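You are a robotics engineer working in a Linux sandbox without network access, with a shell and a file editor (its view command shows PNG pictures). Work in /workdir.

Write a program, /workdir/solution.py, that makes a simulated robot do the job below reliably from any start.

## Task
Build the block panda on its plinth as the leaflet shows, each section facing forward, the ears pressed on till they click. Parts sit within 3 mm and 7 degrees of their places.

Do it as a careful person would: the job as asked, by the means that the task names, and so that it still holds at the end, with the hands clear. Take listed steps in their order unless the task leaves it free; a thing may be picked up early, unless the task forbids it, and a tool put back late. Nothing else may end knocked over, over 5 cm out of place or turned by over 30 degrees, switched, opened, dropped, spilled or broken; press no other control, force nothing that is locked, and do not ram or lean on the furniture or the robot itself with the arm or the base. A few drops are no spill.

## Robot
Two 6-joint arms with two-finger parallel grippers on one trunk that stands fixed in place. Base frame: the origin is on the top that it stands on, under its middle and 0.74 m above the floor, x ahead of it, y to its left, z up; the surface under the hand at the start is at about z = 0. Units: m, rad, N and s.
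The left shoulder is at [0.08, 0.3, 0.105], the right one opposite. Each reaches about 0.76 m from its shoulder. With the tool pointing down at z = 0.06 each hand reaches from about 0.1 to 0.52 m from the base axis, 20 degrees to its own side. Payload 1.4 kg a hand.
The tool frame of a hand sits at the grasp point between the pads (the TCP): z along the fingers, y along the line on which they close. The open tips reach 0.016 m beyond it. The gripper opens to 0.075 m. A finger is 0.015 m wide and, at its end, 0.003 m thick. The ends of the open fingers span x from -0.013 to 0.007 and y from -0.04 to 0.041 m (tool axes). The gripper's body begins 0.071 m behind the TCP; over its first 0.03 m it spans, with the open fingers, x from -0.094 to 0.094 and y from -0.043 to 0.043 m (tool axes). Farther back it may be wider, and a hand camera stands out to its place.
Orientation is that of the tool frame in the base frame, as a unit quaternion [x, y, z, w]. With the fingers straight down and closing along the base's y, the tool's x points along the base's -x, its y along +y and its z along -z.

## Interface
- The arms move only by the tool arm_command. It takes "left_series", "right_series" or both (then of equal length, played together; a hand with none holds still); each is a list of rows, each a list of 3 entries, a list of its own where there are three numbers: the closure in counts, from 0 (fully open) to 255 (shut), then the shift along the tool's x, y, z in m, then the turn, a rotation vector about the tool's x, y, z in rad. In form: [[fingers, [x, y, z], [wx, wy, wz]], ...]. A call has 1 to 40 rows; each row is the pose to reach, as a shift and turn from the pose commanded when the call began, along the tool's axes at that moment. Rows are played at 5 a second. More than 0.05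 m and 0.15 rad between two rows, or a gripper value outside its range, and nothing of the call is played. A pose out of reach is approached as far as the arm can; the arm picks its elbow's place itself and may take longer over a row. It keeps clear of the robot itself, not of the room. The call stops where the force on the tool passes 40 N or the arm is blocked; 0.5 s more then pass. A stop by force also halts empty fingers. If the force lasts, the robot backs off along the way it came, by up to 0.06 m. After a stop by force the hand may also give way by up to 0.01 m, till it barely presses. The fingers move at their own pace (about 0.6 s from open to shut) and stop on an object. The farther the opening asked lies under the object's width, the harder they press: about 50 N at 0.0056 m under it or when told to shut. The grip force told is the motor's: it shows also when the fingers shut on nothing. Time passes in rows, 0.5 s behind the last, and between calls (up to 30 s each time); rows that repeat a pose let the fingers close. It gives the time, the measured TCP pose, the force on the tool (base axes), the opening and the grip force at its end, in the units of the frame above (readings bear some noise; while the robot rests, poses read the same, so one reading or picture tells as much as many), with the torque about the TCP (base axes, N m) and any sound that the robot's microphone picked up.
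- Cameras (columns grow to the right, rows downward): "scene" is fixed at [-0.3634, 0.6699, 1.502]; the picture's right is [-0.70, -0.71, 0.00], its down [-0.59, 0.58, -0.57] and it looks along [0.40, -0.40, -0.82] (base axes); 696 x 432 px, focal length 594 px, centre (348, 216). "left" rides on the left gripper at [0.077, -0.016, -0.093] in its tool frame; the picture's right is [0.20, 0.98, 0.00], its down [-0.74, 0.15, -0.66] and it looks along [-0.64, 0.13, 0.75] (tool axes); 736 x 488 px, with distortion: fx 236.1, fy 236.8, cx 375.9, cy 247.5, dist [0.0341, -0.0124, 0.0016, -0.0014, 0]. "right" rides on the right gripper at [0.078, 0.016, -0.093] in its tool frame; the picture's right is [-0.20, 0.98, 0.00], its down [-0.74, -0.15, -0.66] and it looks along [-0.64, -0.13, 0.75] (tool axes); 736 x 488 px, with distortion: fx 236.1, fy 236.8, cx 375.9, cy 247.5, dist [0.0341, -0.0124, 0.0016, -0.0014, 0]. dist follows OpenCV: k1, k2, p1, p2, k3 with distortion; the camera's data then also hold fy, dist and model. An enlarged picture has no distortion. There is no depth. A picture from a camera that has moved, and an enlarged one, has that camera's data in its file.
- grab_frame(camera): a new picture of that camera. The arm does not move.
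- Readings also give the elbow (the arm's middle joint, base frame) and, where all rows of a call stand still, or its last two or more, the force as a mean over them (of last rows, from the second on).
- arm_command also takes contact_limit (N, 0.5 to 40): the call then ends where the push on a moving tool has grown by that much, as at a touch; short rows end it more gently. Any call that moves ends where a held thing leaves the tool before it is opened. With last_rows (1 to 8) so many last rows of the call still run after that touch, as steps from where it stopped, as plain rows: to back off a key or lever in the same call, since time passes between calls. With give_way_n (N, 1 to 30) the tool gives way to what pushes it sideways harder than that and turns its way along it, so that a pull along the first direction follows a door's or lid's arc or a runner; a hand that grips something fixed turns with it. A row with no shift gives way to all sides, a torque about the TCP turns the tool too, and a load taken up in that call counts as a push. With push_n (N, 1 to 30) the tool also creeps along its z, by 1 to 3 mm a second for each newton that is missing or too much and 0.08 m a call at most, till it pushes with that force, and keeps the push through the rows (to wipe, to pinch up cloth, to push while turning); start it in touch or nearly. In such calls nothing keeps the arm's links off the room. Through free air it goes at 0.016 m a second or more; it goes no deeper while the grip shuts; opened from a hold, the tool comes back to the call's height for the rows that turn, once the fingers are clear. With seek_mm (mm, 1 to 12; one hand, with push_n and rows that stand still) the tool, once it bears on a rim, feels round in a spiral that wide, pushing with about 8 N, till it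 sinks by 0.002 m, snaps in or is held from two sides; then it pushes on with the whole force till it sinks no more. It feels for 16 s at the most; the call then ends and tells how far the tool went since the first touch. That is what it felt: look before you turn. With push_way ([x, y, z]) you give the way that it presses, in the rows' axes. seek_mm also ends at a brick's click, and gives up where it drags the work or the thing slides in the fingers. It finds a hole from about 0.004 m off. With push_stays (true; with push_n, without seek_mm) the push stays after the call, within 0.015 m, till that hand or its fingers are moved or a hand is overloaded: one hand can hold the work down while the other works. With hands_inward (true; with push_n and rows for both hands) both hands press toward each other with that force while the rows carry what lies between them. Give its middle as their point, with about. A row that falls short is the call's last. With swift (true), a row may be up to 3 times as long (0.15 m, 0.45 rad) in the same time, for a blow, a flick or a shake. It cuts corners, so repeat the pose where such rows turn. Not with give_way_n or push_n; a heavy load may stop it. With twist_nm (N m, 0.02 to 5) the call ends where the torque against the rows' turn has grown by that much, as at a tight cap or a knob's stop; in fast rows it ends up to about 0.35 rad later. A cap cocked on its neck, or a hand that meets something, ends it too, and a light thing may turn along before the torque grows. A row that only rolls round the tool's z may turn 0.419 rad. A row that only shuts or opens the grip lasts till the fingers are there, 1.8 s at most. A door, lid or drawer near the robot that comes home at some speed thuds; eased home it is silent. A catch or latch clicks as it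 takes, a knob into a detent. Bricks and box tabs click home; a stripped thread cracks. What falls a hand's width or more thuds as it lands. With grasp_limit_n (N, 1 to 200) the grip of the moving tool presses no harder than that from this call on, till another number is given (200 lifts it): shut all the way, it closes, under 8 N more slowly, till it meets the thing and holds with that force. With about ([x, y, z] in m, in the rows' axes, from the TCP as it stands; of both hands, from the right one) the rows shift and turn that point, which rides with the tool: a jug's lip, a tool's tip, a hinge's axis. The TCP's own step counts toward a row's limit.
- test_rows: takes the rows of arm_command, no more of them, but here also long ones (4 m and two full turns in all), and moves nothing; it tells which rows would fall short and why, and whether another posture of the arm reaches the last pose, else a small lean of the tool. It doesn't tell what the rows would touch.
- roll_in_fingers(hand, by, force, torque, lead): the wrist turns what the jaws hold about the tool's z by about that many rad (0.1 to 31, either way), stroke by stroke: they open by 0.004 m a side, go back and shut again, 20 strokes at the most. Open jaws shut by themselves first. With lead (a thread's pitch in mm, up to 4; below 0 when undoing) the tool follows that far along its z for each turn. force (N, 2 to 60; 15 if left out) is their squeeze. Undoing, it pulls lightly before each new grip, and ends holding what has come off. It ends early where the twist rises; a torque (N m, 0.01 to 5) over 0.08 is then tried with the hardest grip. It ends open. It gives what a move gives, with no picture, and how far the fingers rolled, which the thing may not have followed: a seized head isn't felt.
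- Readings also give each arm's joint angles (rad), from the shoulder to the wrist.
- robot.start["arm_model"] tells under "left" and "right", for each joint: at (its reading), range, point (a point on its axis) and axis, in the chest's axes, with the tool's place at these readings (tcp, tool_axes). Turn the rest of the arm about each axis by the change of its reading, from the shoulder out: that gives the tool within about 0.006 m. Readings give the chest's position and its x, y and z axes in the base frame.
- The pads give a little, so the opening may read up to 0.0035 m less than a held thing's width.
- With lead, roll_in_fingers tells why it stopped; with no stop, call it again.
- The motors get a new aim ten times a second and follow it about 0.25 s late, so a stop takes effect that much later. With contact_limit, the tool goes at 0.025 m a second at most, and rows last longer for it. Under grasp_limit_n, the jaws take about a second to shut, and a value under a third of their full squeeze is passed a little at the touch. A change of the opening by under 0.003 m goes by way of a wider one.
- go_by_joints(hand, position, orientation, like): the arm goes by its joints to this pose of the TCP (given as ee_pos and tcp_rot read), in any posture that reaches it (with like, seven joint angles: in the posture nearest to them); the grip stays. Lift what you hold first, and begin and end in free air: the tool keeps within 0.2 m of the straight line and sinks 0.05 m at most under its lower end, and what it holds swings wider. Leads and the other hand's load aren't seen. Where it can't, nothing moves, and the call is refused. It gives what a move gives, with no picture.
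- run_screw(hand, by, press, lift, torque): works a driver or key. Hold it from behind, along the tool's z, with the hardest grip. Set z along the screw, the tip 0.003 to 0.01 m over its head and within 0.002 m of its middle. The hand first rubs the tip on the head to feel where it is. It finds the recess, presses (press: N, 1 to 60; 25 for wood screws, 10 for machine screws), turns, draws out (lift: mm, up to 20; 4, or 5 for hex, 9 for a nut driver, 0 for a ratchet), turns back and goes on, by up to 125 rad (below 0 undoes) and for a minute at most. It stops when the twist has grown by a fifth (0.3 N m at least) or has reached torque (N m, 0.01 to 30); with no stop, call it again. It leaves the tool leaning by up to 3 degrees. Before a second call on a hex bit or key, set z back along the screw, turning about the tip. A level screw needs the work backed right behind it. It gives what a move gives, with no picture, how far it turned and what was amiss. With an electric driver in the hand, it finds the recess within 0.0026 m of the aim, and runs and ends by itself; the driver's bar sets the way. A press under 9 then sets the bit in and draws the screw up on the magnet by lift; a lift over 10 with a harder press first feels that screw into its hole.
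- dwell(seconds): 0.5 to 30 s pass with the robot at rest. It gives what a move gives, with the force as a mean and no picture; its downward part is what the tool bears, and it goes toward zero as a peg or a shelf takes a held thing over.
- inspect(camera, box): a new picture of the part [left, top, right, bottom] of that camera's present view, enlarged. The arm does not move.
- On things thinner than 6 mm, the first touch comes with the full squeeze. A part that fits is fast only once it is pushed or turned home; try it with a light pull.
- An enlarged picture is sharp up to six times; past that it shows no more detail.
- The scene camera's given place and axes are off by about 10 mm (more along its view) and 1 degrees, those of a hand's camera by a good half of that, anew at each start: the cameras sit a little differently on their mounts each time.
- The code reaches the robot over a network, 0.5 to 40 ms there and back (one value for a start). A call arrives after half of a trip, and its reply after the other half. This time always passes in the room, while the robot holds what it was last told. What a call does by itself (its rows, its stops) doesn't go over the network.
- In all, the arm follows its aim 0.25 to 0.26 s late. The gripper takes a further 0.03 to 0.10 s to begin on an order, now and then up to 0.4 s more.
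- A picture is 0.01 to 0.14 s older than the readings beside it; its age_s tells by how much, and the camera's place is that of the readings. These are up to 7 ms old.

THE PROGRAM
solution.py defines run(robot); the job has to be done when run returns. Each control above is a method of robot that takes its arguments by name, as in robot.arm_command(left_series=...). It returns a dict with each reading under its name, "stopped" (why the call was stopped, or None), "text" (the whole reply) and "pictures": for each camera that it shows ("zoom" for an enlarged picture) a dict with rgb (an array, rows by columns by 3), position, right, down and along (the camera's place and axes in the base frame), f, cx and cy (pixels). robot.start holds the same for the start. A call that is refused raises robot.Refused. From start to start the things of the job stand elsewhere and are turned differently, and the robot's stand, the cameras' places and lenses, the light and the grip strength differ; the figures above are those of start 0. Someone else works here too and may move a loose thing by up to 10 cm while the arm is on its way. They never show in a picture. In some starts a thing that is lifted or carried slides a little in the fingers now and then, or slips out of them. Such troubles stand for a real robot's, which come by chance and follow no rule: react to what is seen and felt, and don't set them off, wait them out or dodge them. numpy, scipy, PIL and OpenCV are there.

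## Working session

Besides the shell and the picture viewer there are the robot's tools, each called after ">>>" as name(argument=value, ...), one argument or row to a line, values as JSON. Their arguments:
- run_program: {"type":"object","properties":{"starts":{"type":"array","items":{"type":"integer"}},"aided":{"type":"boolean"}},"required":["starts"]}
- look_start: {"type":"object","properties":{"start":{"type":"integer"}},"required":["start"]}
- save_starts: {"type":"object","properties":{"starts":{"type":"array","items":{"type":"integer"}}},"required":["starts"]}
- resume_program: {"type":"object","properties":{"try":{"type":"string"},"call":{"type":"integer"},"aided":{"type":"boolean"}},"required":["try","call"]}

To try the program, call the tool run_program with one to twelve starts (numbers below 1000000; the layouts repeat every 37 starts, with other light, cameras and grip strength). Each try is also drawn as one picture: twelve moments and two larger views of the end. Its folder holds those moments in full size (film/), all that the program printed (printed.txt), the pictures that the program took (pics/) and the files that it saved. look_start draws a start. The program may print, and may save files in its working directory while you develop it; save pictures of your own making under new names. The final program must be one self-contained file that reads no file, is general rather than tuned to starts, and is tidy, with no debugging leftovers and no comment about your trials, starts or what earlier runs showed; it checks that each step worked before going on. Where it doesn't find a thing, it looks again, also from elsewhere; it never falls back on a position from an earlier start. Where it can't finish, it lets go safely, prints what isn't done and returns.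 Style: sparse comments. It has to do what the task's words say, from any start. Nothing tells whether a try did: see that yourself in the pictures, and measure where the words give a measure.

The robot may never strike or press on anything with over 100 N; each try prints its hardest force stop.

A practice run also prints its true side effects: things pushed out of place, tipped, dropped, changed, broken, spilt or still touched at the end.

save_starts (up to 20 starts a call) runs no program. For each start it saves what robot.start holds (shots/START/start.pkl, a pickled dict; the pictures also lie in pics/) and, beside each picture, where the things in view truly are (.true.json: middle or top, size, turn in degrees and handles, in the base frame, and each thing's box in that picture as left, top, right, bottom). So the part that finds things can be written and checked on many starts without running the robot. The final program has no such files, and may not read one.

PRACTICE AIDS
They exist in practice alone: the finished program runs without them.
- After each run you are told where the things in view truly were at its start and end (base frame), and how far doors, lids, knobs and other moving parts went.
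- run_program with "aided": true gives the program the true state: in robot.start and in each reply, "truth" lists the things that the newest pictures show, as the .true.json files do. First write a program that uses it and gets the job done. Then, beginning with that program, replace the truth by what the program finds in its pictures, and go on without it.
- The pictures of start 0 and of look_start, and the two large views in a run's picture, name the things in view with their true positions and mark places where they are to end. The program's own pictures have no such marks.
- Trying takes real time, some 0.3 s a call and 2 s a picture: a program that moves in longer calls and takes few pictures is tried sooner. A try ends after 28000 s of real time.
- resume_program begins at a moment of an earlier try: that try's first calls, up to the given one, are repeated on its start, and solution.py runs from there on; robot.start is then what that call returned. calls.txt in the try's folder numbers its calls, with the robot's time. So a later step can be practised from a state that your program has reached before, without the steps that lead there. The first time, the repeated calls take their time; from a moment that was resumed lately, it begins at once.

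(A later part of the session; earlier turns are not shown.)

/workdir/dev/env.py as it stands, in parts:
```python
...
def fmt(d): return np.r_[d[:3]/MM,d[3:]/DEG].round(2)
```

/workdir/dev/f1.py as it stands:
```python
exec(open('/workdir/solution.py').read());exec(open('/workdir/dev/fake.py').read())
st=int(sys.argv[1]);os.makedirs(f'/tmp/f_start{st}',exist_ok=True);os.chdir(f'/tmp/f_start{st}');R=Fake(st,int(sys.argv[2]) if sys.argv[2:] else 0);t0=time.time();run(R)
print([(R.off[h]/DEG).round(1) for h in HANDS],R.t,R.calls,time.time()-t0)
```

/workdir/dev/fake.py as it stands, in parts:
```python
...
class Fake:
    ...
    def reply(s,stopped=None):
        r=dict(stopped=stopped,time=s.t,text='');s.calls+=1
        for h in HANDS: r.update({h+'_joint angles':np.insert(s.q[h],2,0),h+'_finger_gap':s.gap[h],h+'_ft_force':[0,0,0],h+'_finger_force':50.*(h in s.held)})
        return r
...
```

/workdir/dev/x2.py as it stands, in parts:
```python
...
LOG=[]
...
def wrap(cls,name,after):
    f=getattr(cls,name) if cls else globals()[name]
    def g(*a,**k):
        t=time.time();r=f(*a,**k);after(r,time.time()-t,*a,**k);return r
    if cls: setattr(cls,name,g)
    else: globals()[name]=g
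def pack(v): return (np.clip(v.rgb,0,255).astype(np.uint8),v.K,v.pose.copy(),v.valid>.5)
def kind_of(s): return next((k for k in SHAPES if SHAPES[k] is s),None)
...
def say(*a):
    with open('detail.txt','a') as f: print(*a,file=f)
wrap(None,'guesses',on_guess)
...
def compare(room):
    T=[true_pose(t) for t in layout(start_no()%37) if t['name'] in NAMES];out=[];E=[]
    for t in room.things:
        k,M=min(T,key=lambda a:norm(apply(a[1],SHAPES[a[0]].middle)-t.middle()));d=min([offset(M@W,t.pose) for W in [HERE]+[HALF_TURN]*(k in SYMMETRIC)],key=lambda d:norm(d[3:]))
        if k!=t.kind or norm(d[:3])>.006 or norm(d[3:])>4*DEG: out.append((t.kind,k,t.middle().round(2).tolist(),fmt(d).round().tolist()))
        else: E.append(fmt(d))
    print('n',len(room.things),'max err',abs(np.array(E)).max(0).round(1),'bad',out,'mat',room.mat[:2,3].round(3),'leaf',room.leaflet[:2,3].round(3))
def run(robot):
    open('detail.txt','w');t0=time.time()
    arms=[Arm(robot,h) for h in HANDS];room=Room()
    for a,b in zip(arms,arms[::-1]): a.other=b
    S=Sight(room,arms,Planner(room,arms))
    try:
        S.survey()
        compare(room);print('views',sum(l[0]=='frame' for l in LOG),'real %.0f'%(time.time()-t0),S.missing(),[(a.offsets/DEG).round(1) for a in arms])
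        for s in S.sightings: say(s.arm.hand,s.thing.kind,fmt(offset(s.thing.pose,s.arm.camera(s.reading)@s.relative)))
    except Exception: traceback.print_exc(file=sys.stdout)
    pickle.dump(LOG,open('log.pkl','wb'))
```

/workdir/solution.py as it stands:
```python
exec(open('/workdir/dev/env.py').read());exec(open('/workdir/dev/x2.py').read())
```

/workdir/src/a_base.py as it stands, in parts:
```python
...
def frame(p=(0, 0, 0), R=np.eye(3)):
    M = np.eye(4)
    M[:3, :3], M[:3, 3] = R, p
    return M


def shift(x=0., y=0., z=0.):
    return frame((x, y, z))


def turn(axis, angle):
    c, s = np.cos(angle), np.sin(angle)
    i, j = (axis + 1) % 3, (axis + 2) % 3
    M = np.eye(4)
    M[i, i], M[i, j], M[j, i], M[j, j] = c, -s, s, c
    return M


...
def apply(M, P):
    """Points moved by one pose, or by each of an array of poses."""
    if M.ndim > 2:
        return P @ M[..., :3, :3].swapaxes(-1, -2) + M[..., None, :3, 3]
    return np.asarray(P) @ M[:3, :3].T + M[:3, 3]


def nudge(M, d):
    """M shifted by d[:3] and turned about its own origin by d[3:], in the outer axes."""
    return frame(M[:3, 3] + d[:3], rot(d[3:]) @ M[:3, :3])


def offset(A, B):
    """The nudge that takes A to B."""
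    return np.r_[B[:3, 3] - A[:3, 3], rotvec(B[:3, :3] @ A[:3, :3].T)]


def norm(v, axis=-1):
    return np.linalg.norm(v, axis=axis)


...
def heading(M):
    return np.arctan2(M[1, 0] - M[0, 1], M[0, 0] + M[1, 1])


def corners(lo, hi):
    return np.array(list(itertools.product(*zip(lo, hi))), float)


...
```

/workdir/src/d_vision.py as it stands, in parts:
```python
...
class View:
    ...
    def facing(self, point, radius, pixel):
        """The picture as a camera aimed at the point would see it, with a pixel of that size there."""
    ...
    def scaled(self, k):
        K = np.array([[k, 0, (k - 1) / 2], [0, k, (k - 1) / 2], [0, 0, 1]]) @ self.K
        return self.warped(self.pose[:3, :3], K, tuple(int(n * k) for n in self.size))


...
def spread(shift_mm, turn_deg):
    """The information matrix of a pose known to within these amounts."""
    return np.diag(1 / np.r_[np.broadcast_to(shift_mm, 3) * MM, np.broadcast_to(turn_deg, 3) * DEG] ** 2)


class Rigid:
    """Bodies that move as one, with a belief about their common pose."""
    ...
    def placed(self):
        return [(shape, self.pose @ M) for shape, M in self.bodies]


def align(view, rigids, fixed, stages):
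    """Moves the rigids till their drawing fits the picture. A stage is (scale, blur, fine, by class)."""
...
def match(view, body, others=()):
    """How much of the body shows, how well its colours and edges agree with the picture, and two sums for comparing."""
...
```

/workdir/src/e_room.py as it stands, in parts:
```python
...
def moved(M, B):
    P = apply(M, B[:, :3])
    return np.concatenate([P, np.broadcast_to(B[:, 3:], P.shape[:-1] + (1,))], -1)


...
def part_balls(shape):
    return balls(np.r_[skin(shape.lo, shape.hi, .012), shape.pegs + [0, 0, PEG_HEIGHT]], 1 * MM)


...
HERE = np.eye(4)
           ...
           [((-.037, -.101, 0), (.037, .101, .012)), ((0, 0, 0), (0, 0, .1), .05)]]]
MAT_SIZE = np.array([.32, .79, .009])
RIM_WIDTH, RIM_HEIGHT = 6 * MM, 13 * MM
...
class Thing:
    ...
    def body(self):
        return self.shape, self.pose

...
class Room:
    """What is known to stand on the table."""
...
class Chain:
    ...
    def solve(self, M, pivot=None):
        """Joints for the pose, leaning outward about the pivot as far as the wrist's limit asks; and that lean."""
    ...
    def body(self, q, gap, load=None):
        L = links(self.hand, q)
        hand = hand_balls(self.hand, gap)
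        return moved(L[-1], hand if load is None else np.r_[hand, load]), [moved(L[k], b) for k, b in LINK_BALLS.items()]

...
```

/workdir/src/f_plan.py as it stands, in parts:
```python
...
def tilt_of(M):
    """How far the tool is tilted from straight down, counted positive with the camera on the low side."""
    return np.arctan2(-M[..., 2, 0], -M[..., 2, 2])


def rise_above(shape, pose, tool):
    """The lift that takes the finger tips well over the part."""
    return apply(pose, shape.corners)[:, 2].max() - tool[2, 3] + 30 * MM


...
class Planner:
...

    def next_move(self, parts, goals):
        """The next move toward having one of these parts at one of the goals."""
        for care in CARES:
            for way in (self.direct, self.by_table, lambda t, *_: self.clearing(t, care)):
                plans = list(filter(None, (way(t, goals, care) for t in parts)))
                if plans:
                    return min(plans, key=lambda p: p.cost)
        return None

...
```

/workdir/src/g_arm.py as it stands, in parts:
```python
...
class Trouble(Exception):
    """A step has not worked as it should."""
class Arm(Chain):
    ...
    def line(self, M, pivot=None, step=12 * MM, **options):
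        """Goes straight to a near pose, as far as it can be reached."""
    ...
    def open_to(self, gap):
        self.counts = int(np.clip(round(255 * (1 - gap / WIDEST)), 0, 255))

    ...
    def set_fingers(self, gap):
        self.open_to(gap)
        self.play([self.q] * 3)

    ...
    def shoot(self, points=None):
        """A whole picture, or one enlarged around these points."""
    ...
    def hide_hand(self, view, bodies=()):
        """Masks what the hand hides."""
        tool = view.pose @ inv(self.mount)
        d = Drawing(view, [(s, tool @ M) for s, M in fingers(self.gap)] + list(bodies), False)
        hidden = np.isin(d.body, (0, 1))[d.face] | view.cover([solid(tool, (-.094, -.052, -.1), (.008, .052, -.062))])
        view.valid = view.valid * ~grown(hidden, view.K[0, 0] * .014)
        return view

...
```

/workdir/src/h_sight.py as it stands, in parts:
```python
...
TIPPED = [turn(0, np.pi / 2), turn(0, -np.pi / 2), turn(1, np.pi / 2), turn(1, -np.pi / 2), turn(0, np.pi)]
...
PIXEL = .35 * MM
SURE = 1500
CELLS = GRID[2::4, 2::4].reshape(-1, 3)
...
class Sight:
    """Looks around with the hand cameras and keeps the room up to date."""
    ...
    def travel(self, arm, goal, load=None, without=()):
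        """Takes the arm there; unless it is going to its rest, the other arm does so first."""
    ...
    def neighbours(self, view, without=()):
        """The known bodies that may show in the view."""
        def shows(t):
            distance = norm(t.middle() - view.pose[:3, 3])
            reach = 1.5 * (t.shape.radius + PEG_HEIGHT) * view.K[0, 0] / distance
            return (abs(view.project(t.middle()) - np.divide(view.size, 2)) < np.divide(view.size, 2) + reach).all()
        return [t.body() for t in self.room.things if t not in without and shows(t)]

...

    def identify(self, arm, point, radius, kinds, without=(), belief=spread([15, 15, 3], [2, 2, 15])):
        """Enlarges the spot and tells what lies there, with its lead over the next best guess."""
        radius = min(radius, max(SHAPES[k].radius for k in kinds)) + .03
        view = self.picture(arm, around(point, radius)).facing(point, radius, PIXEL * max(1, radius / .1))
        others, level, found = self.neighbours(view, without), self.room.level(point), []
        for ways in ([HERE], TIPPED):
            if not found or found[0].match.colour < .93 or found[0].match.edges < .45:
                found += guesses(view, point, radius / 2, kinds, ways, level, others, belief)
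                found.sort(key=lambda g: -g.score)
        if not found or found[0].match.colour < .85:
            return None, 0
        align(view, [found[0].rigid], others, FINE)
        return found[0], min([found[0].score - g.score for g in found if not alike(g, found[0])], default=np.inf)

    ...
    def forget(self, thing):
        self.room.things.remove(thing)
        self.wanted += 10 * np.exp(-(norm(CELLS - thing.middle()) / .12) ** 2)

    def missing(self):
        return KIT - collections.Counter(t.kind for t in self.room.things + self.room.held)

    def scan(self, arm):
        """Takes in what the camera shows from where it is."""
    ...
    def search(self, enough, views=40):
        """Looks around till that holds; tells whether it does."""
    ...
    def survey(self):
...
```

```bash
cd /workdir; python - <<'E'
s=open('src/e_room.py').read()
s=s.replace("MAT_SIZE = np.array([.32, .79, .009])","MAT_SIZE = np.array([.308, .778, .009])")
open('src/e_room.py','w').write(s)
s=open('src/h_sight.py').read()
s=s.replace("SURE = 1500","SURE = 900").replace('''            if not found or found[0].match.colour < .93 or found[0].match.edges < .45:
''','''            if ways is not TIPPED or 'plinth' not in kinds and ('foot' in kinds or not found or found[0].match.edges < .36):
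''').replace("belief=spread([15, 15, 3], [2, 2, 15])","belief=spread([15, 15, 5], [2, 2, 15])").replace("found[0].match.colour < .85","found[0].match.colour < .8")
open('src/h_sight.py','w').write(s)
E
cat > src/i_job.py <<'E'
# ---------------------------------------------------------------- building

OVER_PEGS = PEG_HEIGHT + 3.5 * MM


class Moved(Trouble):
    """Things are not where the plan took them to be."""


def refit(view, rigid, others, starts):
    """Aligns the rigid, from further starts too while the fit is poor; tells how well its first body then matches."""
    best, first = None, rigid.pose
    for d in [np.zeros(6), *starts]:
        trial = Rigid(nudge(first, d), rigid.bodies, rigid.belief)
        align(view, [trial], others, COARSE[best is not None:] + MIDDLE)
        body, *rest = trial.placed()
        m = match(view.scaled(.5), body, rest + others)
        if best is None or m.gain - m.misfit > best[0].gain - best[0].misfit:
            best = m, trial.pose
        if best[0].edges > .3 and best[0].colour > .85 and not d.any():
            break
    rigid.pose = rigid.expected = best[1]
    return best[0]


def level_starts(reach):
    return [np.r_[np.cos(a), np.sin(a), 0, 0, 0, 0] * reach for a in np.arange(6) * np.pi / 3]


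def in_axes(M, belief):
    """A belief given in the axes of M, in the base's axes."""
    R = np.kron(np.eye(2), M[:3, :3])
    return R @ belief @ R.T


class Job:
    def __init__(self, robot):
        self.room = Room()
        self.arms = [Arm(robot, hand) for hand in HANDS]
        self.arms[0].other, self.arms[1].other = self.arms[::-1]
        self.planner = Planner(self.room, self.arms)
        self.sight = Sight(self.room, self.arms, self.planner)
        self.grip = None

    def built(self):
        return {t.step: t for t in self.room.things if t.step is not None}

    def close_view(self, arm, bodies, held=()):
        """An enlarged picture of these bodies."""
        points = np.concatenate([apply(M, shape.corners) for shape, M in bodies])
        middle = (points.min(0) + points.max(0)) / 2
        view = arm.hide_hand(arm.shoot((points[:, None] + .012 * AROUND).reshape(-1, 3)), held)
        return view.facing(middle, 1.1 * norm(points - middle).max() + .012, PIXEL)

    def hover(self, arm, tool, tolerance, tries=3, pivot=None):
        """Goes to a near pose in free air, and makes up for what the soft joints fall short."""
        for _ in range(tries):
            if arm.line(tool, pivot):
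                raise Trouble(f'the {arm.hand} hand was stopped')
            if norm(offset(arm.tool(), tool)[:2]) < tolerance:
                break

    def locate(self, arm, thing):
        """The pose of a loose part as this hand sees it from close by."""
        view = self.close_view(arm, [thing.body()])
        others = self.sight.neighbours(view, [thing])
        rigid = Rigid(thing.pose, [(thing.shape, HERE)], spread([6, 6, 4], [2, 2, 6]))
        m = refit(view, rigid, others, level_starts(6 * MM))
        if m.colour < .8 or m.edges < .18:
            self.sight.forget(thing)
            raise Moved(f'the {thing.kind} is not where it was')
        align(view, [rigid], others, FINE)
        return rigid.pose

    def take(self, plan):
        thing, arm, hold = plan.thing, plan.arm, plan.hold
        tool = thing.pose @ hold['pose']
        rise = rise_above(thing.shape, thing.pose, tool)
        arm.open_to(hold['width'] + 2 * plan.care.play)
        self.sight.travel(arm, arm.solve(shift(z=rise) @ tool)[0])
        before = {t: t.middle() for t in self.room.things}
        self.sight.scan(arm)
        thing.pose = self.locate(arm, thing) if thing in self.room.things else thing.pose
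        if set(before) != set(self.room.things) or any(norm(t.middle() - p) > 9 * MM for t, p in before.items()):
            raise Moved('something has been moved')
        tool = thing.pose @ hold['pose']
        self.hover(arm, shift(z=rise - 9 * MM) @ tool, .4 * plan.care.play)
        for _ in range(3):
            stopped = arm.line(tool, step=6 * MM, contact_limit=14)
            left = offset(arm.tool(), tool)
            if abs(left[2]) < 1.5 * MM and norm(left[:2]) < 2 * MM:
                break
        if norm(left[:3]) > 4 * MM:
            raise Trouble(f'the fingers do not get round the {thing.kind}')
        self.grip = inv(arm.tool()) @ thing.pose
        arm.set_fingers(0)
        if not hold['width'] - 9 * MM < arm.gap < hold['width'] + 6 * MM:
            arm.set_fingers(hold['width'] + 2 * plan.care.play)
            raise Trouble(f'the {thing.kind} is not between the fingers')
        self.room.things.remove(thing)
        self.room.held.append(thing)
        self.grip = shift(y=(inv(thing.pose) @ tool)[1, 3] * 0) @ self.grip
        if arm.line(shift(z=30 * MM) @ arm.tool()):
            raise Trouble(f'the {thing.kind} does not come up')
        held = self.held_rigid(arm, thing)
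        view = self.close_view(arm, held.placed(), held.placed())
        self.fit_held(arm, view, held, self.sight.neighbours(view))

    def held_rigid(self, arm, thing):
        return Rigid(arm.tool() @ self.grip, [(thing.shape, HERE)], in_axes(arm.tool(), spread([4, 3, 4], [3, 8, 4])))

    def fit_held(self, arm, view, held, others):
        tool = arm.tool()
        slips = [offset(held.pose, tool @ frame(PAD + [x, 0, z]) @ turn(1, a) @ frame(-PAD) @ self.grip)
                 for x, z, a in [(0, .005, 0), (0, .01, 0), (0, -.005, 0), (.005, 0, 0), (-.005, 0, 0), (0, 0, .2), (0, 0, -.2)]]
        m = refit(view, held, others, slips)
        align(view, [held], others, FINE)
        self.grip = inv(tool) @ held.pose
        return m

    def see_stack(self, arm, thing, n, holding=True):
        """Fits the part and the stack in one picture; gives the part's pose and its place as this hand sees them."""
        built = self.built()
        base = built[STEPS[n].base]
        place = inv(STEPS[base.step].place) @ STEPS[n].place
        part = self.held_rigid(arm, thing) if holding else Rigid(thing.pose, [(thing.shape, HERE)], spread(3, 3))
        bodies = part.placed() + [(thing.shape, shift(z=-.015 if base.step else 0) @ base.pose @ place)]
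        view = self.close_view(arm, bodies + [base.body()] * (base.step > 0), part.placed())
        rest = [t for t in built.values() if t is not base]
        loose = self.sight.neighbours(view, built.values())
        stack = Rigid(base.pose, [(t.shape, inv(base.pose) @ t.pose) for t in [base] + rest], spread(4, 1.2))
        m = refit(view, stack, part.placed() + loose, level_starts(6 * MM))
        if holding:
            mh = self.fit_held(arm, view, part, stack.placed() + loose)
        else:
            mh = refit(view, part, stack.placed() + loose, level_starts(4 * MM))
        align(view, [stack, part], loose, MIDDLE[1:] + FINE[:1])
        for t, (_, pose) in zip([base] + rest, stack.placed()):
            t.pose = pose
        own = Rigid(base.pose, [(base.shape, HERE)], spread(.7, .7))
        align(view, [own, part], [t.body() for t in rest] + loose, FINE)
        if holding:
            self.grip = inv(arm.tool()) @ part.pose
        self.last = view, part, own, m, mh
        return part.pose, own.pose @ place

    def put_on(self, plan, n):
        thing, arm = plan.thing, plan.arm
        way = HALF_TURN if abs(heading(inv(self.room.plinth.pose) @ plan.goal)) > 1.5 else HERE
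        self.grip = self.grip @ way
        goal = plan.goal @ way
        aside = goal[:3, :3] @ STEPS[n].aside
        q = arm.solve(frame(aside + [0, 0, HOVER]) @ goal @ inv(self.grip))[0]
        self.sight.travel(arm, q, moved(self.grip, part_balls(thing.shape)))
        pose, goal = self.see_stack(arm, thing, n)
        for attempt in range(4):
            for _ in range(5):
                self.hover(arm, goal @ shift(z=OVER_PEGS) @ inv(self.grip), 1 * MM, 2, goal[:3, 3])
                pose, goal = self.see_stack(arm, thing, n)
                if misplaced(thing.shape, pose, goal)[0] < 1.2 * MM:
                    break
            arm.line(goal @ shift(z=-3 * MM) @ inv(self.grip), goal[:3, 3], 3 * MM, contact_limit=12)
            pose, goal = self.see_stack(arm, thing, n)
            if misplaced(thing.shape, pose, goal)[1] < 2.5 * MM:
                break
        else:
            raise Trouble(f'the {thing.kind} does not go onto its pegs')
        self.let_go(plan, pose)
        pose, goal = self.see_stack(arm, thing, n, False)
        thing.pose = pose
        self.room.things.append(thing)
        aside, height = misplaced(thing.shape, pose, goal)
        if aside > 3 * MM or height > 2.5 * MM:
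            raise Trouble(f'the {thing.kind} does not sit in its place')
        thing.step = n

    def let_go(self, plan, pose):
        thing, arm = plan.thing, plan.arm
        thing.pose = pose
        arm.set_fingers(arm.gap + 2 * plan.care.play + 1.5 * MM)
        self.room.held.remove(thing)
        arm.line(shift(z=rise_above(thing.shape, pose, arm.tool())) @ arm.tool())

    def put_down(self, plan):
        thing, arm = plan.thing, plan.arm
        tool = plan.goal @ inv(self.grip)
        self.sight.travel(arm, arm.solve(shift(z=HOVER) @ tool)[0], moved(self.grip, part_balls(thing.shape)))
        self.hover(arm, shift(z=10 * MM) @ tool, 2 * MM)
        arm.line(shift(z=-5 * MM) @ tool, step=4 * MM, contact_limit=8)
        self.let_go(plan, arm.tool() @ self.grip)
        self.room.things.append(thing)
        thing.pose = self.locate(arm, thing)

    def do_step(self, n):
        kind = STEPS[n].kind
        for _ in range(10):
            parts = [t for t in self.room.things if t.kind == kind and t.step is None]
            if not parts:
                self.sight.search(lambda: kind not in self.sight.missing())
                continue
            goal = self.room.plinth.pose @ STEPS[n].place
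            plan = self.planner.next_move(parts, [goal] + [goal @ HALF_TURN] * (kind in SYMMETRIC))
            if plan is None:
                raise Trouble(f'there is no way to take the {kind}')
            try:
                self.take(plan)
            except Moved:
                continue
            if plan.final:
                return self.put_on(plan, n)
            self.put_down(plan)
        raise Trouble(f'the {kind} could not be put on')


def misplaced(shape, pose, goal):
    """How far the part's underside is from its place: to the side, and above it."""
    feet = corners(shape.lo, shape.hi)[::2] * [.7, .7, 1]
    d = apply(inv(goal) @ pose, feet) - feet
    return norm(d[:, :2]).max(), d[:, 2].max()
E
cat > dev/x3.py <<'E'
exec(open('/workdir/dev/x2.py').read().split("def run(")[0])
def on_play(r,dt,arm,path,**o):
    R=arm.reply;say('  play',arm.hand[0],len(path),o or '','err',fmt(offset(arm.tool(path[-1]),arm.tool())).round(1),'F',np.round(R[arm.hand+'_ft_force']),'gap %.1f'%(arm.gap/MM),r or '',{k:v for k,v in R.items() if k not in KEYS} or '', 'CLICK' if 'click' in R['text'] else '')
    if r or 'click' in R['text']: say('     TEXT',R['text'][:300].replace('\n',' | '))
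wrap(Arm,'play',on_play)
def on_stack(r,dt,job,arm,thing,n,holding=True):
    v,part,own,m,mh=job.last;LOG.append(('stack',pack(v),[(thing.kind,part.pose)]+[(t.kind,own.pose if t.step==STEPS[n].base else t.pose) for t in job.built().values()]))
    say(' see %d %.1fs'%(len(LOG)-1,dt),thing.kind,fmt(offset(HERE,inv(r[1])@r[0])).round(1),np.round(m[:3],2),np.round(mh[:3],2))
wrap(Job,'see_stack',on_stack)
def on_refit(r,dt,view,rigid,others,starts):
    LOG.append(('refit',pack(view),[(kind_of(s),M) for s,M in rigid.placed()+others],len(rigid.bodies)));say('  refit %d %.1fs'%(len(LOG)-1,dt),kind_of(rigid.bodies[0][0]),np.round(r[:3],2))
wrap(None,'refit',on_refit)
wrap(Planner,'next_move',lambda p,dt,*a: say('PLAN %.1fs'%dt,p and (p.thing.kind,p.arm.hand,p.final,CARES.index(p.care),round(p.hold['width']/MM),'tilt',round(tilt_of(p.thing.pose@p.hold['pose'])/DEG),round(tilt_of(p.goal@p.hold['pose'])/DEG))))
wrap(Job,'take',lambda r,dt,job,p: say(' grip',fmt(offset(inv(p.hold['pose']),job.grip))))
def run(robot):
    global KEYS
    open('detail.txt','w');t0=time.time();KEYS=set(robot.start)|{'stopped'}
    job=Job(robot)
    try:
        job.sight.survey();compare(job.room);print('real %.0f'%(time.time()-t0))
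        for n in range(1,LAST+1):
            job.do_step(n)
    except Exception: traceback.print_exc(file=sys.stdout)
    print('built',max(job.built()),'real %.0f'%(time.time()-t0))
    pickle.dump(LOG,open('log.pkl','wb'))
E
echo "LAST=15;exec(open('/workdir/dev/env.py').read());exec(open('/workdir/dev/x3.py').read())" > solution.py; python dev/f1.py 0; grep -A40 -m1 PLAN /tmp/f_start0/detail.txt
```

```text
n 16 max err [1.7 2.4 0.8 0.1 1.1 3.1] bad [] mat [0.344 0.003] leaf [0.534 0.003]
real 39
Traceback (most recent call last):
  File "<string>", line 22, in run
  File "/workdir/src/i_job.py", line 210, in do_step
    return self.put_on(plan, n)
           ~~~~~~~~~~~^^^^^^^^^
  File "/workdir/src/i_job.py", line 174, in put_on
    raise Trouble(f'the {thing.kind} does not sit in its place')
Trouble: the foot does not sit in its place
built 6 real 70
[array([ 0.3, -0.3,  1.3,  0.2, -1.1,  0.7]), array([ 2.6,  1.9, -1.4, -2.5, -1.2,  0.1])] 232.99999999999645 208 69.73230600357056
PLAN 0.1s ('hip', 'left', True, 0, 40, 'tilt', 18, 18)
  play r 11  err [ 0.  0.  0. -0. -0. -0.] F [0 0 0] gap 75.0   
travel 0.0s right [ 0.22 -0.43  0.25] [ 0.  0.  0. -0. -0. -0.]
  play l 25  err [ 0. -0. -0. -0.  0. -0.] F [0 0 0] gap 49.1   
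travel 0.2s left [0.1  0.1  0.06] [ 0. -0. -0. -0.  0. -0.]
  refit 54 0.1s hip [1.04 0.99 0.79]
  play l 2  err [ 0. -0.  0. -0. -0.  0.] F [0 0 0] gap 49.1   
  play l 6 {'contact_limit': 14} err [ 0. -0. -0.  0.  0.  0.] F [0 0 0] gap 49.1   
  play l 3  err [ 0. -0.  0. -0. -0.  0.] F [0 0 0] gap 40.0   
  play l 4  err [ 0.  0. -0.  0.  0.  0.] F [0 0 0] gap 40.0   
  refit 55 0.1s hip [0.99 0.99 0.8 ]
 grip [ 0.03  0.16 -0.09 -0.03  0.04  0.  ]
  play l 26  err [ 0.  0.  0. -0.  0. -0.] F [0 0 0] gap 40.0   
travel 0.2s left [0.34 0.05 0.08] [ 0.  0.  0. -0.  0. -0.]
  refit 56 0.1s plinth [0.67 0.99 0.75]
  refit 57 0.1s hip [0.99 0.99 0.66]
 see 58 0.5s hip [ 0.1  0.1 24.7  0.   0.  -0. ] [0.67 0.99 0.75] [0.99 0.99 0.66]
  play l 3  err [-0.  0. -0.  0.  0. -0.] F [0 0 0] gap 40.0   
  refit 59 0.1s plinth [0.62 0.99 0.79]
  refit 60 0.1s hip [0.99 0.99 0.72]
 see 61 0.5s hip [ 0.   0.  12.4 -0.   0.1 -0. ] [0.62 0.99 0.79] [0.99 0.99 0.72]
  play l 7 {'contact_limit': 12} err [ 0.   0.   2.9 -0.   0.  -0. ] F [0 0 0] gap 40.0 contact  
     TEXT 
  refit 62 0.1s plinth [0.58 0.99 0.8 ]
  refit 63 0.1s hip [0.99 0.99 0.77]
 see 64 0.5s hip [-0.   0.   0.   0.1 -0.   0. ] [0.58 0.99 0.8 ] [0.99 0.99 0.77]
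  play l 3  err [-0. -0.  0. -0.  0.  0.] F [0 0 0] gap 50.6   
  play l 5  err [ 0. -0.  0. -0. -0. -0.] F [0 0 0] gap 50.6   
  refit 65 0.1s plinth [0.63 0.99 0.82]
  refit 66 0.1s hip [1.05 0.98 0.81]
 see 67 0.4s hip [ 0.   0.  -0.1 -0.  -0.1 -0. ] [0.63 0.99 0.82] [1.05 0.98 0.81]
PLAN 0.1s ('belly', 'right', True, 0, 48, 'tilt', 24, 24)
  play l 18  err [0. 0. 0. 0. 0. 0.] F [0 0 0] gap 50.6   
travel 0.1s left [0.22 0.43 0.25] [0. 0. 0. 0. 0. 0.]
  play r 15  err [ 0. -0.  0. -0. -0. -0.] F [0 0 0] gap 57.1   
travel 0.1s right [ 0.34 -0.14  0.08] [ 0. -0.  0. -0. -0. -0.]
  refit 69 0.1s belly [1.04 1.   0.76]
  play r 2  err [ 0.  0.  0.  0. -0.  0.] F [0 0 0] gap 57.1   
  play r 7 {'contact_limit': 14} err [-0.  0. -0. -0.  0.  0.] F [0 0 0] gap 57.1   
  play r 3  err [ 0.  0. -0.  0. -0.  0.] F [0 0 0] gap 48.0   
  play r 4  err [ 0. -0.  0. -0.  0. -0.] F [0 0 0] gap 48.0   
```

>>> run_program(
  starts=[0],
)

```text
start 0: the program ran to its end; ended at 227 s after 173 calls; force stops 0; side effects: panda arm0 is still touched; picture: runs/012_start0/film.png
truly, at the start (base frame, m): weighted plinth middle [0.354, 0.019, 0.022], turned 14.0 degrees; hip section middle [0.101, 0.097, 0.017], turned -96.0 degrees; belly section middle [0.345, -0.139, 0.029], turned -12.0 degrees; panda arm middle [0.267, 0.282, 0.036], turned 93.0 degrees; panda leg middle [0.565, 0.295, 0.014], turned -108.0 degrees; panda foot middle [0.244, 0.171, 0.021], turned 111.0 degrees; panda arm middle [0.535, -0.269, 0.027], turned 33.0 degrees; panda leg middle [0.277, -0.214, 0.023], turned -73.0 degrees; panda foot middle [0.165, -0.28, 0.012], turned -6.0 degrees; shoulder section middle [0.424, 0.271, 0.026], turned 83.0 degrees; panda scarf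 middle [0.251, -0.345, 0.023], turned 21.0 degrees; snout section middle [0.35, 0.32, 0.026], turned -90.0 degrees; eye section middle [0.443, -0.246, 0.026], turned -173.0 degrees; head top middle [0.345, -0.31, 0.023], turned -90.0 degrees; panda ear middle [0.168, 0.201, 0.012], turned -175.0 degrees; panda ear middle [0.417, -0.35, 0.021], turned 179.0 degrees
truly, at the end (base frame, m): weighted plinth middle [0.354, 0.019, 0.022], turned 14.0 degrees; belly section middle [0.346, 0.05, 0.069], turned 14.0 degrees; panda arm middle [0.403, 0.061, 0.054], turned 13.0 degrees; panda leg middle [0.565, 0.295, 0.014], turned -108.0 degrees; panda arm middle [0.294, 0.032, 0.052], turned 14.0 degrees; panda leg middle [0.277, -0.214, 0.023], turned -73.0 degrees; panda foot middle [0.165, -0.28, 0.012], turned -6.0 degrees; shoulder section middle [0.424, 0.271, 0.026], turned 83.0 degrees; panda scarf middle [0.251, -0.345, 0.023], turned 21.0 degrees; snout section middle [0.35, 0.32, 0.026], turned -90.0 degrees; eye section middle [0.443, -0.246, 0.026], turned -173.0 degrees; head top middle [0.345, -0.31, 0.023], turned -90.0 degrees; panda ear middle [0.168, 0.201, 0.012], turned -175.0 degrees; panda ear middle [0.417, -0.35, 0.021], turned 179.0 degrees; green project board middle [0.345, 0.005, 0.007], turned -90.0 degrees; panda leaflet middle [0.63, 0.005, 0.133], turned -90.0 degrees
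n 16 max err [3.8 3.3 3.6 0.6 0.5 1.3] bad [('plinth', 'plinth', [0.35, 0.03, 0.02], [-1.0, 6.0, -1.0, -0.0, 0.0, 1.0]), ('arm', 'arm', [0.26, 0.29, 0.04], [-6.0, 7.0, 0.0, 0.0, 0.0, 0.0]), ('shoulder', 'shoulder', [0.42, 0.28, 0.02], [-5.0, 8.0, -0.0, 0.0, 0.0, 0.0]), ('eyes', 'eyes', [0.44, -0.24, 0.02], [2.0, 5.0, -2.0, -0.0, 0.0, 1.0]), ('arm', 'arm', [0.54, -0.26, 0.03], [3.0, 6.0, -0.0, -0.0, -0.0, -0.0]), ('snout', 'snout', [0.34, 0.33, 0.02], [-8.0, 6.0, -0.0, 0.0, 0.0, 1.0]), ('leg', 'leg', [0.56, 0.3, 0.01], [-7.0, 9.0, -1.0, 0.0, 0.0, 0.0]), ('foot', 'foot', [0.24, 0.18, 0.02], [-5.0, 5.0, 0.0, -0.0, 0.0, 0.0])] mat [0.343 0.008] leaf [0.538 0.023]
real 144
Traceback (most recent call last):
  File "<string>", line 22, in run
  File "/workdir/src/i_job.py", line 210, in do_step
    return self.put_on(plan, n)
           ~~~~~~~~~~~^^^^^^^^^
  File "/workdir/src/i_job.py", line 167, in put_on
    raise Trouble(f'the {thing.kind} does not go onto its pegs')
<run_path>.Trouble: the arm does not go onto its pegs
built 3 real 395
```

```bash
cd /workdir; grep -A200 -m1 PLAN runs/012_start0/detail.txt | grep -v refit | cut -c1-260 | sed 's/  */ /g'
```

```text
PLAN 0.1s ('hip', 'left', True, 0, 40, 'tilt', 18, 18)
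 play r 16 err [-0.8 0.4 -0.9 0.3 0.2 0.1] F [ 0. 1. -2.] gap 75.1 {"right joints allow a turn about the tool's z of": [2.269, -2.269]} 
travel 3.7s right [ 0.22 -0.43 0.25] [-0.8 0.4 -0.9 0.3 0.2 0.1]
 play l 25 err [ 1.2 4.2 -1.1 0.3 0.2 0.5] F [-1. -0. 2.] gap 49.0 {"left joints allow a turn about the tool's z of": [1.745, -2.618]} 
travel 7.8s left [0.1 0.11 0.06] [ 1.2 4.2 -1.1 0.3 0.2 0.5]
PLAN 0.1s ('hip', 'left', True, 0, 40, 'tilt', 19, 18)
 play l 3 err [-0.5 -0.9 -1. 0. 0. -0.5] F [ 2. 1. -1.] gap 49.0 {"left joints allow a turn about the tool's z of": [1.745, -2.618]} 
travel 1.6s left [0.1 0.09 0.07] [-0.5 -0.9 -1. 0. 0. -0.5]
 play l 2 err [-0.4 -0.8 1.7 -0.2 -0.2 0.1] F [-0. -0. 1.] gap 49.0 {"left joints allow a turn about the tool's z of": [1.745, -2.618]} 
 play l 7 {'contact_limit': 14} err [ 0.3 -1.7 0.7 -0.2 -0.2 0.1] F [ 0. -0. 1.] gap 49.0 {"left joints allow a turn about the tool's z of": [1.745, -2.618]} 
 play l 3 err [ 0.6 -0.3 -0. 0. 0.1 0.2] F [-1. 0. 0.] gap 39.6 {'left_mean force': [-0.32, 0.63, 0.08], 'right_mean force': [0.84, 0.15, -0.23], "left joints allow a turn about the tool's z of": [1.745, -2.618]} 
 play l 4 err [ 1.3 0.5 -1.2 0.2 0.1 0.1] F [-2. 1. -3.] gap 39.6 {"left joints allow a turn about the tool's z of": [1.745, -2.618]} 
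 grip [ 1.87 -0.04 -1.12 -0.06 0.31 -0.19]
 play l 25 err [-2.4 -0.2 0.5 -0.3 0.3 -0.4] F [-4. 3. -1.] gap 39.6 {"left joints allow a turn about the tool's z of": [3.142, -1.047]} 
travel 8.5s left [0.34 0.06 0.07] [-2.4 -0.2 0.5 -0.3 0.3 -0.4]
 see 62 1.9s hip [-4.2 1.4 24.1 0.1 -0.1 -0.8] [0.64 0.99 0.36] [1. 0.99 0.32]
 play l 3 err [ 1.2 -0.1 0. 0.4 -0.1 0.1] F [-0. -0. 0.] gap 39.6 {"left joints allow a turn about the tool's z of": [3.142, -1.047]} 
 play l 2 err [ 1.1 -0.3 -1.4 -0. -0.1 0.1] F [-2. 3. -1.] gap 39.6 {"left joints allow a turn about the tool's z of": [3.142, -1.047]} 
 see 65 1.7s hip [ 0.8 -0.6 10.5 -0.1 0.4 0.1] [0.63 0.99 0.4 ] [1. 0.99 0.31]
 play l 6 {'contact_limit': 12} err [-0.5 0.7 2.9 0.1 0. -0.1] F [ 2. -2. 6.] gap 39.6 {"left joints allow a turn about the tool's z of": [3.142, -1.047]} 
 see 68 1.9s hip [-0.2 0.2 0.8 0. -0.1 0. ] [0.59 0.99 0.34] [1. 0.99 0.29]
 play l 3 err [-0.2 -0.8 -0.9 0.1 0.1 -0.1] F [ 0. -1. 2.] gap 49.7 {'left_mean force': [0.21, -0.65, 2.29], 'right_mean force': [0.26, 0.14, -0.01], "left joints allow a turn about the tool's z of": [3.142, -1.047]} 
 play l 5 err [ 0.4 -1.3 -3.8 -0. -0. -0.1] F [-1. -1. -1.] gap 49.7 {"left joints allow a turn about the tool's z of": [3.142, -1.047]} 
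 see 71 1.3s hip [-0. 0.2 0.7 -0. -0.4 -0.3] [0.62 0.98 0.31] [1.04 0.99 0.43]
PLAN 0.1s ('belly', 'right', True, 0, 48, 'tilt', 24, 24)
 play l 18 err [-1.2 2.4 0.8 -0.4 0.1 0.2] F [-0. 1. 2.] gap 49.7 {"left joints allow a turn about the tool's z of": [2.269, -2.269]} 
travel 3.2s left [0.22 0.43 0.26] [-1.2 2.4 0.8 -0.4 0.1 0.2]
 play r 15 err [ 1.5 -0.2 2.8 -0.1 -0.2 -0. ] F [-1. -1. 1.] gap 57.1 {"right joints allow a turn about the tool's z of": [1.222, -2.967]} 
travel 7.3s right [ 0.34 -0.13 0.08] [ 1.5 -0.2 2.8 -0.1 -0.2 -0. ]
 play r 3 err [ 1.2 -1.2 -0.5 0.1 -0.1 -0.3] F [2. 2. 1.] gap 57.1 {"right joints allow a turn about the tool's z of": [1.222, -2.967]} 
 play r 7 {'contact_limit': 14} err [-1.9 0. -1.3 -0. 0.1 -0. ] F [-0. 0. 1.] gap 57.1 {"right joints allow a turn about the tool's z of": [1.222, -2.967]} 
 play r 3 err [ 0.7 0.2 0.1 0.2 -0. 0.3] F [2. 0. 0.] gap 47.5 {'left_mean force': [0.22, 0.37, 0.99], 'right_mean force': [0.33, 0.01, 0.82], "right joints allow a turn about the tool's z of": [1.222, -2.967]} 
 play r 4 err [-0.5 0.4 -0.2 -0.1 0.1 0.1] F [ 1. -0. -3.] gap 47.5 {"right joints allow a turn about the tool's z of": [1.222, -2.967]} 
 grip [-0.79 -0.22 -2.69 0.48 -1.04 -0.21]
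 play r 15 err [ 0.8 0.6 0.3 -0.2 -0.3 -0.5] F [-0. -1. 1.] gap 47.5 {"right joints allow a turn about the tool's z of": [1.396, -2.793]} 
travel 7.0s right [0.34 0.05 0.1 ] [ 0.8 0.6 0.3 -0.2 -0.3 -0.5]
 see 77 1.9s belly [ 1.6 -1.6 22.4 -0.1 2.6 -0.1] [0.53 1. 0.43] [1. 0.99 0.3 ]
 play r 2 err [ 0.6 -1.3 -2.5 0. 0.4 0.3] F [ 1. 2. -0.] gap 47.5 {"right joints allow a turn about the tool's z of": [1.396, -2.793]} 
 play r 2 err [ 0.6 0.7 0.8 0. -0.1 0.3] F [-0. -3. -3.] gap 47.5 {"right joints allow a turn about the tool's z of": [1.396, -2.793]} 
 see 80 2.3s belly [ 2.3 -1.2 13.2 0.1 -0.1 0.2] [0.46 1. 0.34] [1. 0.99 0.28]
 play r 2 err [ 0.3 0. 1.4 0.1 0.1 -0. ] F [ 1. 0. -0.] gap 47.5 {"right joints allow a turn about the tool's z of": [1.396, -2.793]} 
 see 83 2.3s belly [ 0.7 0.4 14. 0.2 -0. -0.1] [0.45 1. 0.32] [0.99 0.98 0.26]
 play r 7 {'contact_limit': 12} err [-1.2 0.1 3.4 -0. -0.2 0.1] F [ 0. -0. 5.] gap 47.5 {"right joints allow a turn about the tool's z of": [1.396, -2.793]} 
 see 86 2.4s belly [-1.2 -0. 0.4 -0.2 -1.1 0.2] [0.28 1. 0.35] [1. 0.99 0.31]
 play r 3 err [ 0.6 -0.8 -0.6 -0.1 0. -0.1] F [0. 0. 1.] gap 57.6 {'left_mean force': [-0.02, -0.12, 0.29], 'right_mean force': [0.83, 1.01, 1.17], "right joints allow a turn about the tool's z of": [1.396, -2.793]} 
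 play r 5 err [-0.4 -0.2 -4.5 0.1 0.1 -0.3] F [ 0. -1. -2.] gap 57.6 {"right joints allow a turn about the tool's z of": [1.396, -2.793]} 
 see 89 1.4s belly [-0.8 -0.1 -0.6 -0.1 -0.2 0. ] [0.15 1. 0.34] [1.04 0.98 0.4 ]
PLAN 0.4s ('arm', 'right', True, 0, 32, 'tilt', 30, 30)
 play r 18 err [-0.5 0.8 4.2 -0.3 -0.3 -0.2] F [ 3. -2. 2.] gap 40.7 {"right joints allow a turn about the tool's z of": [2.618, -1.571]} 
travel 5.4s right [ 0.53 -0.26 0.09] [-0.5 0.8 4.2 -0.3 -0.3 -0.2]
 play r 3 err [-0.2 -0.9 -0.2 0.1 -0. 0. ] F [-1. -1. -0.] gap 40.7 {"right joints allow a turn about the tool's z of": [2.618, -1.571]} 
 play r 7 {'contact_limit': 14} err [ 1.5 0.6 0.8 0.1 -0. 0.2] F [ 0. 0. -0.] gap 40.7 {"right joints allow a turn about the tool's z of": [2.618, -1.571]} 
 play r 3 err [0. 0. 0. 0. 0. 0.] F [ 1. -1. 3.] gap 31.3 {'left_mean force': [0.17, 0.21, 0.28], 'right_mean force': [0.86, -0.34, 1.89], "right joints allow a turn about the tool's z of": [2.618, -1.571]} 
 play r 4 err [-1. -0. -3.1 -0. 0.2 0. ] F [ 1. -1. -2.] gap 31.3 {"right joints allow a turn about the tool's z of": [2.618, -1.571]} 
 grip [ 1.19 -0.21 -0.01 0.17 -0.33 0.1 ]
 play r 22 err [ 1. -0.2 0.9 -0.2 -0. -0. ] F [-2. -5. -1.] gap 31.3 {"right joints allow a turn about the tool's z of": [1.222, -2.967]} 
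travel 6.4s right [0.28 0.04 0.09] [ 1. -0.2 0.9 -0.2 -0. -0. ]
 see 95 1.8s arm [-10.2 0.4 25.8 -0.1 0.1 0.2] [0.54 0.98 0.36] [0.95 0.95 0.32]
 play r 3 err [ 0.2 0.2 -0.5 -0.1 -0.1 0.1] F [-0. 0. 0.] gap 31.3 {"right joints allow a turn about the tool's z of": [1.222, -2.967]} 
 see 98 2.4s arm [ 0.4 0.4 10.8 -0.3 0.6 0.8] [0.57 0.99 0.3 ] [0.96 0.87 0.35]
 play r 6 {'contact_limit': 12} err [-1.4 1. 3.6 0.3 -0.1 0.4] F [1. 2. 8.] gap 31.3 {"right joints allow a turn about the tool's z of": [1.222, -2.967]} 
 see 101 1.6s arm [-0.7 0.4 2.1 0.4 -1.8 0.2] [0.52 0.99 0.38] [0.95 0.89 0.34]
 play r 3 err [ 0.4 -1. -0.2 -0.1 0. -0.1] F [-0. -0. 0.] gap 41.4 {'left_mean force': [-0.07, 0.12, -0.01], 'right_mean force': [0.13, 0.79, 0.61], "right joints allow a turn about the tool's z of": [1.222, -2.967]} 
 play r 5 err [ 0.9 2. -4.4 -0. 0.1 -0.2] F [ 0. 1. -2.] gap 41.4 {"right joints allow a turn about the tool's z of": [1.222, -2.967]} 
 see 104 1.4s arm [-1.1 0.1 1.1 -0.2 -0.5 -0.3] [0.5 0.99 0.34] [1.05 0.95 0.43]
PLAN 0.3s ('arm', 'left', True, 0, 32, 'tilt', 12, 11)
 play r 19 err [-0.2 -1. 0.4 0.1 -0. -0.2] F [-1. -1. 0.] gap 41.4 {"right joints allow a turn about the tool's z of": [2.269, -2.269]} 
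travel 4.0s right [ 0.22 -0.43 0.25] [-0.2 -1. 0.4 0.1 -0. -0.2]
 play l 15 err [ 0.3 -1.3 0.6 0.2 -0.3 -0.1] F [ 1. -0. 1.] gap 40.7 {"left joints allow a turn about the tool's z of": [4.014, -0.349]} 
travel 8.0s left [0.25 0.28 0.09] [ 0.3 -1.3 0.6 0.2 -0.3 -0.1]
 play l 2 err [-1.9 0.8 -1.5 0.1 0.3 -0.2] F [ 2. -0. 0.] gap 40.7 {"left joints allow a turn about the tool's z of": [4.014, -0.349]} 
 play l 2 err [ 0.6 0.6 -0.3 -0.1 -0.1 0.1] F [-2. -1. 0.] gap 40.7 {"left joints allow a turn about the tool's z of": [4.014, -0.349]} 
 play l 7 {'contact_limit': 14} err [ 2.1 -0. 1.8 -0.1 -0.3 0.3] F [-0. -1. 1.] gap 40.7 {"left joints allow a turn about the tool's z of": [4.014, -0.349]} 
 play l 2 {'contact_limit': 14} err [-0.2 0.5 0.3 0.2 0.1 -0.1] F [-0. 0. 0.] gap 40.7 {"left joints allow a turn about the tool's z of": [4.014, -0.349]} 
 play l 3 err [-0. -0.2 -0.5 -0. -0. 0.1] F [ 1. -1. 2.] gap 31.3 {'left_mean force': [0.18, -0.03, 1.93], 'right_mean force': [-0.18, -0.5, 0.39], "left joints allow a turn about the tool's z of": [4.014, -0.349]} 
 play l 4 err [-1.3 -0.5 -0.4 0. 0.1 -0.2] F [ 0. 1. -1.] gap 31.3 {"left joints allow a turn about the tool's z of": [4.014, -0.349]} 
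 grip [-0.36 -0. 0.42 0.16 -0.31 -0.14]
 play l 19 err [-1.5 -1.6 -2.7 -0. 0.1 0.2] F [-3. 2. -1.] gap 31.3 {"left joints allow a turn about the tool's z of": [2.967, -1.222]} 
travel 9.0s left [0.4 0.07 0.09] [-1.5 -1.6 -2.7 -0. 0.1 0.2]
 see 110 1.5s arm [ 5.1 -0.8 23.2 0.2 0.1 0.4] [0.25 0.98 0.45] [0.79 0.99 0.47]
 play l 2 err [ 0.9 0.9 -0.6 0.1 -0. 0. ] F [ 4. -2. -1.] gap 31.3 {"left joints allow a turn about the tool's z of": [2.967, -1.222]} 
 play l 2 err [ 0.5 0.1 0.5 -0. -0.2 0. ] F [ 1. -0. -1.] gap 31.3 {"left joints allow a turn about the tool's z of": [2.967, -1.222]} 
 see 113 1.3s arm [ 1. 1.2 13.1 0.1 0.1 0.2] [0.2 0.98 0.47] [0.53 0.99 0.48]
 play l 2 err [ 0.4 1.3 1.2 0.2 0.2 -0.2] F [-0. 1. -1.] gap 31.3 {"left joints allow a turn about the tool's z of": [2.967, -1.222]} 
 play l 2 err [-0.4 -0.3 0.2 0. -0.1 -0.2] F [ 2. -2. 1.] gap 31.3 {"left joints allow a turn about the tool's z of": [2.967, -1.222]} 
 see 116 1.7s arm [ 0.3 -0.5 12.3 -0. -0.2 -0.6] [0.21 0.98 0.46] [0.51 0.99 0.46]
 play l 7 {'contact_limit': 12} err [ 0.3 0.7 3.2 -0. 0.2 -0.2] F [ 2. -2. 7.] gap 31.3 {"left joints allow a turn about the tool's z of": [2.967, -1.222]} 
 see 119 1.2s arm [ 2. 0.3 1.4 3.5 -4.7 -2. ] [0.19 0.97 0.43] [0.3 0.99 0.5 ]
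 play l 3 err [ 0.9 -1.7 -0.6 -0.1 -0.5 0.2] F [ 2. -1. 1.] gap 31.3 {"left joints allow a turn about the tool's z of": [2.967, -1.222]} 
 play l 2 err [-0.7 0.5 -1.1 0.2 0.2 0.2] F [-3. 2. -1.] gap 31.3 {"left joints allow a turn about the tool's z of": [2.967, -1.222]} 
 see 122 1.2s arm [-3.8 0.9 13.8 0.2 2.4 2.4] [0.2 0.97 0.45] [0.54 0.97 0.39]
 play l 2 err [-3.4 -0.1 1.6 -0.6 1. 0.3] F [ 5. -2. 6.] gap 31.3 {"left joints allow a turn about the tool's z of": [2.967, -1.222]} 
 play l 2 err [-0.7 -0.1 -0.6 0.1 0.2 -0.4] F [-1. 0. 2.] gap 31.3 {"left joints allow a turn about the tool's z of": [2.967, -1.222]} 
 see 125 1.4s arm [ 0.6 1.1 10.5 0.7 -2.4 -1.1] [0.2 0.97 0.51] [0.51 0.99 0.46]
 play l 2 err [ 1.2 1.3 -1.4 0.3 -0.6 -0.1] F [-3. 2. -1.] gap 31.3 {"left joints allow a turn about the tool's z of": [2.967, -1.222]} 
 play l 2 err [ 1.8 0.2 0. 0.2 -0.3 -0.1] F [-3. 1. -2.] gap 31.3 {"left joints allow a turn about the tool's z of": [2.967, -1.222]} 
 see 128 1.4s arm [ 1.5 0.4 14.1 2.4 -3.6 0.2] [0.21 0.97 0.49] [0.61 0.98 0.45]
 play l 3 err [ 0.7 -0.1 1.6 -0.1 -0.4 0.6] F [-3. 2. 1.] gap 31.3 {"left joints allow a turn about the tool's z of": [2.967, -1.222]} 
 see 131 1.5s arm [ 0.1 -0.1 14.9 -3.3 0.6 1.8] [0.24 0.97 0.51] [0.66 0.97 0.4 ]
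 play l 7 {'contact_limit': 12} err [-3.1 0.8 10.9 -0.6 0.3 -0.1] F [ 2. -1. 4.] gap 31.3 stopped in row 7 (left hand): the force on the tool changed by as much as was asked; the commanded pose now lies on the row's line, as far along as the tool got {"lef
 TEXT time: 215.9 | left_ee_pos: [0.4006, 0.0619, 0.0727] | left_tcp_rot: [-0.09, 0.994, -0.041, 0.056] | left_ft_force: [1.7, -0.6, 3.9] | left_ft_torque: [0.11, 0.01, 0.0] | left_finger_gap: 0.0313 | left_finger_force: 50.0 | left_joint angles: [0.541, 0
 see 134 1.4s arm [-2.4 1.3 7.3 0.1 1.6 0.4] [0.2 0.96 0.49] [0.5 0.98 0.5 ]
 play l 2 err [-0.7 1.2 -2.2 0.1 0.6 0. ] F [ 1. -0. -2.] gap 31.3 {"left joints allow a turn about the tool's z of": [2.793, -1.222]} 
 play l 2 err [-1.1 0.5 -0.9 0.2 0.2 -0.2] F [ 4. -2. 1.] gap 31.3 {"left joints allow a turn about the tool's z of": [2.793, -1.222]} 
 see 137 1.4s arm [-1.2 0.8 10.3 -0.8 1.4 0.3] [0.22 0.97 0.5 ] [0.57 0.97 0.51]
 play l 2 err [ 0.2 -0.3 0.2 -0.4 -0.2 0. ] F [-1. 1. -0.] gap 31.3 {"left joints allow a turn about the tool's z of": [2.793, -1.222]} 
 see 140 1.3s arm [-0.3 -0.1 14.5 1.3 -1.8 -1.2] [0.21 0.97 0.5 ] [0.6 0.98 0.45]
 play l 7 {'contact_limit': 12} err [-2.4 1.1 11.2 1.3 -0.3 -0.8] F [-4. 2. -1.] gap 31.3 stopped in row 6 (left hand): the force on the tool changed by as much as was asked; the commanded pose now lies on the row's line, as far along as the tool got {"lef
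 TEXT time: 221.4 | left_ee_pos: [0.3998, 0.0621, 0.0736] | left_tcp_rot: [-0.086, 0.993, -0.034, 0.072] | left_ft_force: [-4.4, 2.5, -0.7] | left_ft_torque: [0.02, 0.03, -0.05] | left_finger_gap: 0.0313 | left_finger_force: 49.6 | left_joint angles: [0.55
 see 143 1.3s arm [-1.7 1.2 5.8 -0.8 3.4 0.8] [0.2 0.97 0.5 ] [0.48 0.97 0.49]
 play l 3 err [-1.5 0.2 -2.3 0.1 0.7 -0.2] F [ 2. -1. -1.] gap 31.3 {"left joints allow a turn about the tool's z of": [2.967, -1.222]} 
 play l 2 err [ 1.8 -0.4 1.6 -0. -0.6 0.3] F [ 3. -2. -1.] gap 31.3 {"left joints allow a turn about the tool's z of": [2.967, -1.222]} 
 see 146 1.4s arm [ 1.8 -1. 14. -0.2 -3.5 -1.1] [0.21 0.98 0.45] [0.59 0.99 0.45]
 play l 3 err [ 0.3 -0.8 1. 0.3 -0.4 -0.3] F [-3. 1. -1.] gap 31.3 {"left joints allow a turn about the tool's z of": [2.967, -1.222]} 
 see 149 1.4s arm [-0.5 -0.9 14.9 1.9 -0.4 -0.6] [0.21 0.98 0.48] [0.63 0.99 0.46]
 play l 8 {'contact_limit': 12} err [-2.3 0.1 9.7 0.5 0.4 -0.4] F [-3. 1. 0.] gap 31.3 stopped in row 6 (left hand): the force on the tool changed by as much as was asked; the commanded pose now lies on the row's line, as far along as the tool got {"lef
 TEXT time: 227.5 | left_ee_pos: [0.4004, 0.0626, 0.0728] | left_tcp_rot: [-0.092, 0.992, -0.036, 0.074] | left_ft_force: [-2.6, 1.3, 0.5] | left_ft_torque: [0.02, -0.03, -0.01] | left_finger_gap: 0.0313 | left_finger_force: 49.9 | left_joint angles: [0.55
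 see 152 1.6s arm [-2.3 0.5 5.5 -1.3 2.9 1.2] [0.19 0.97 0.49] [0.45 0.97 0.51]
```

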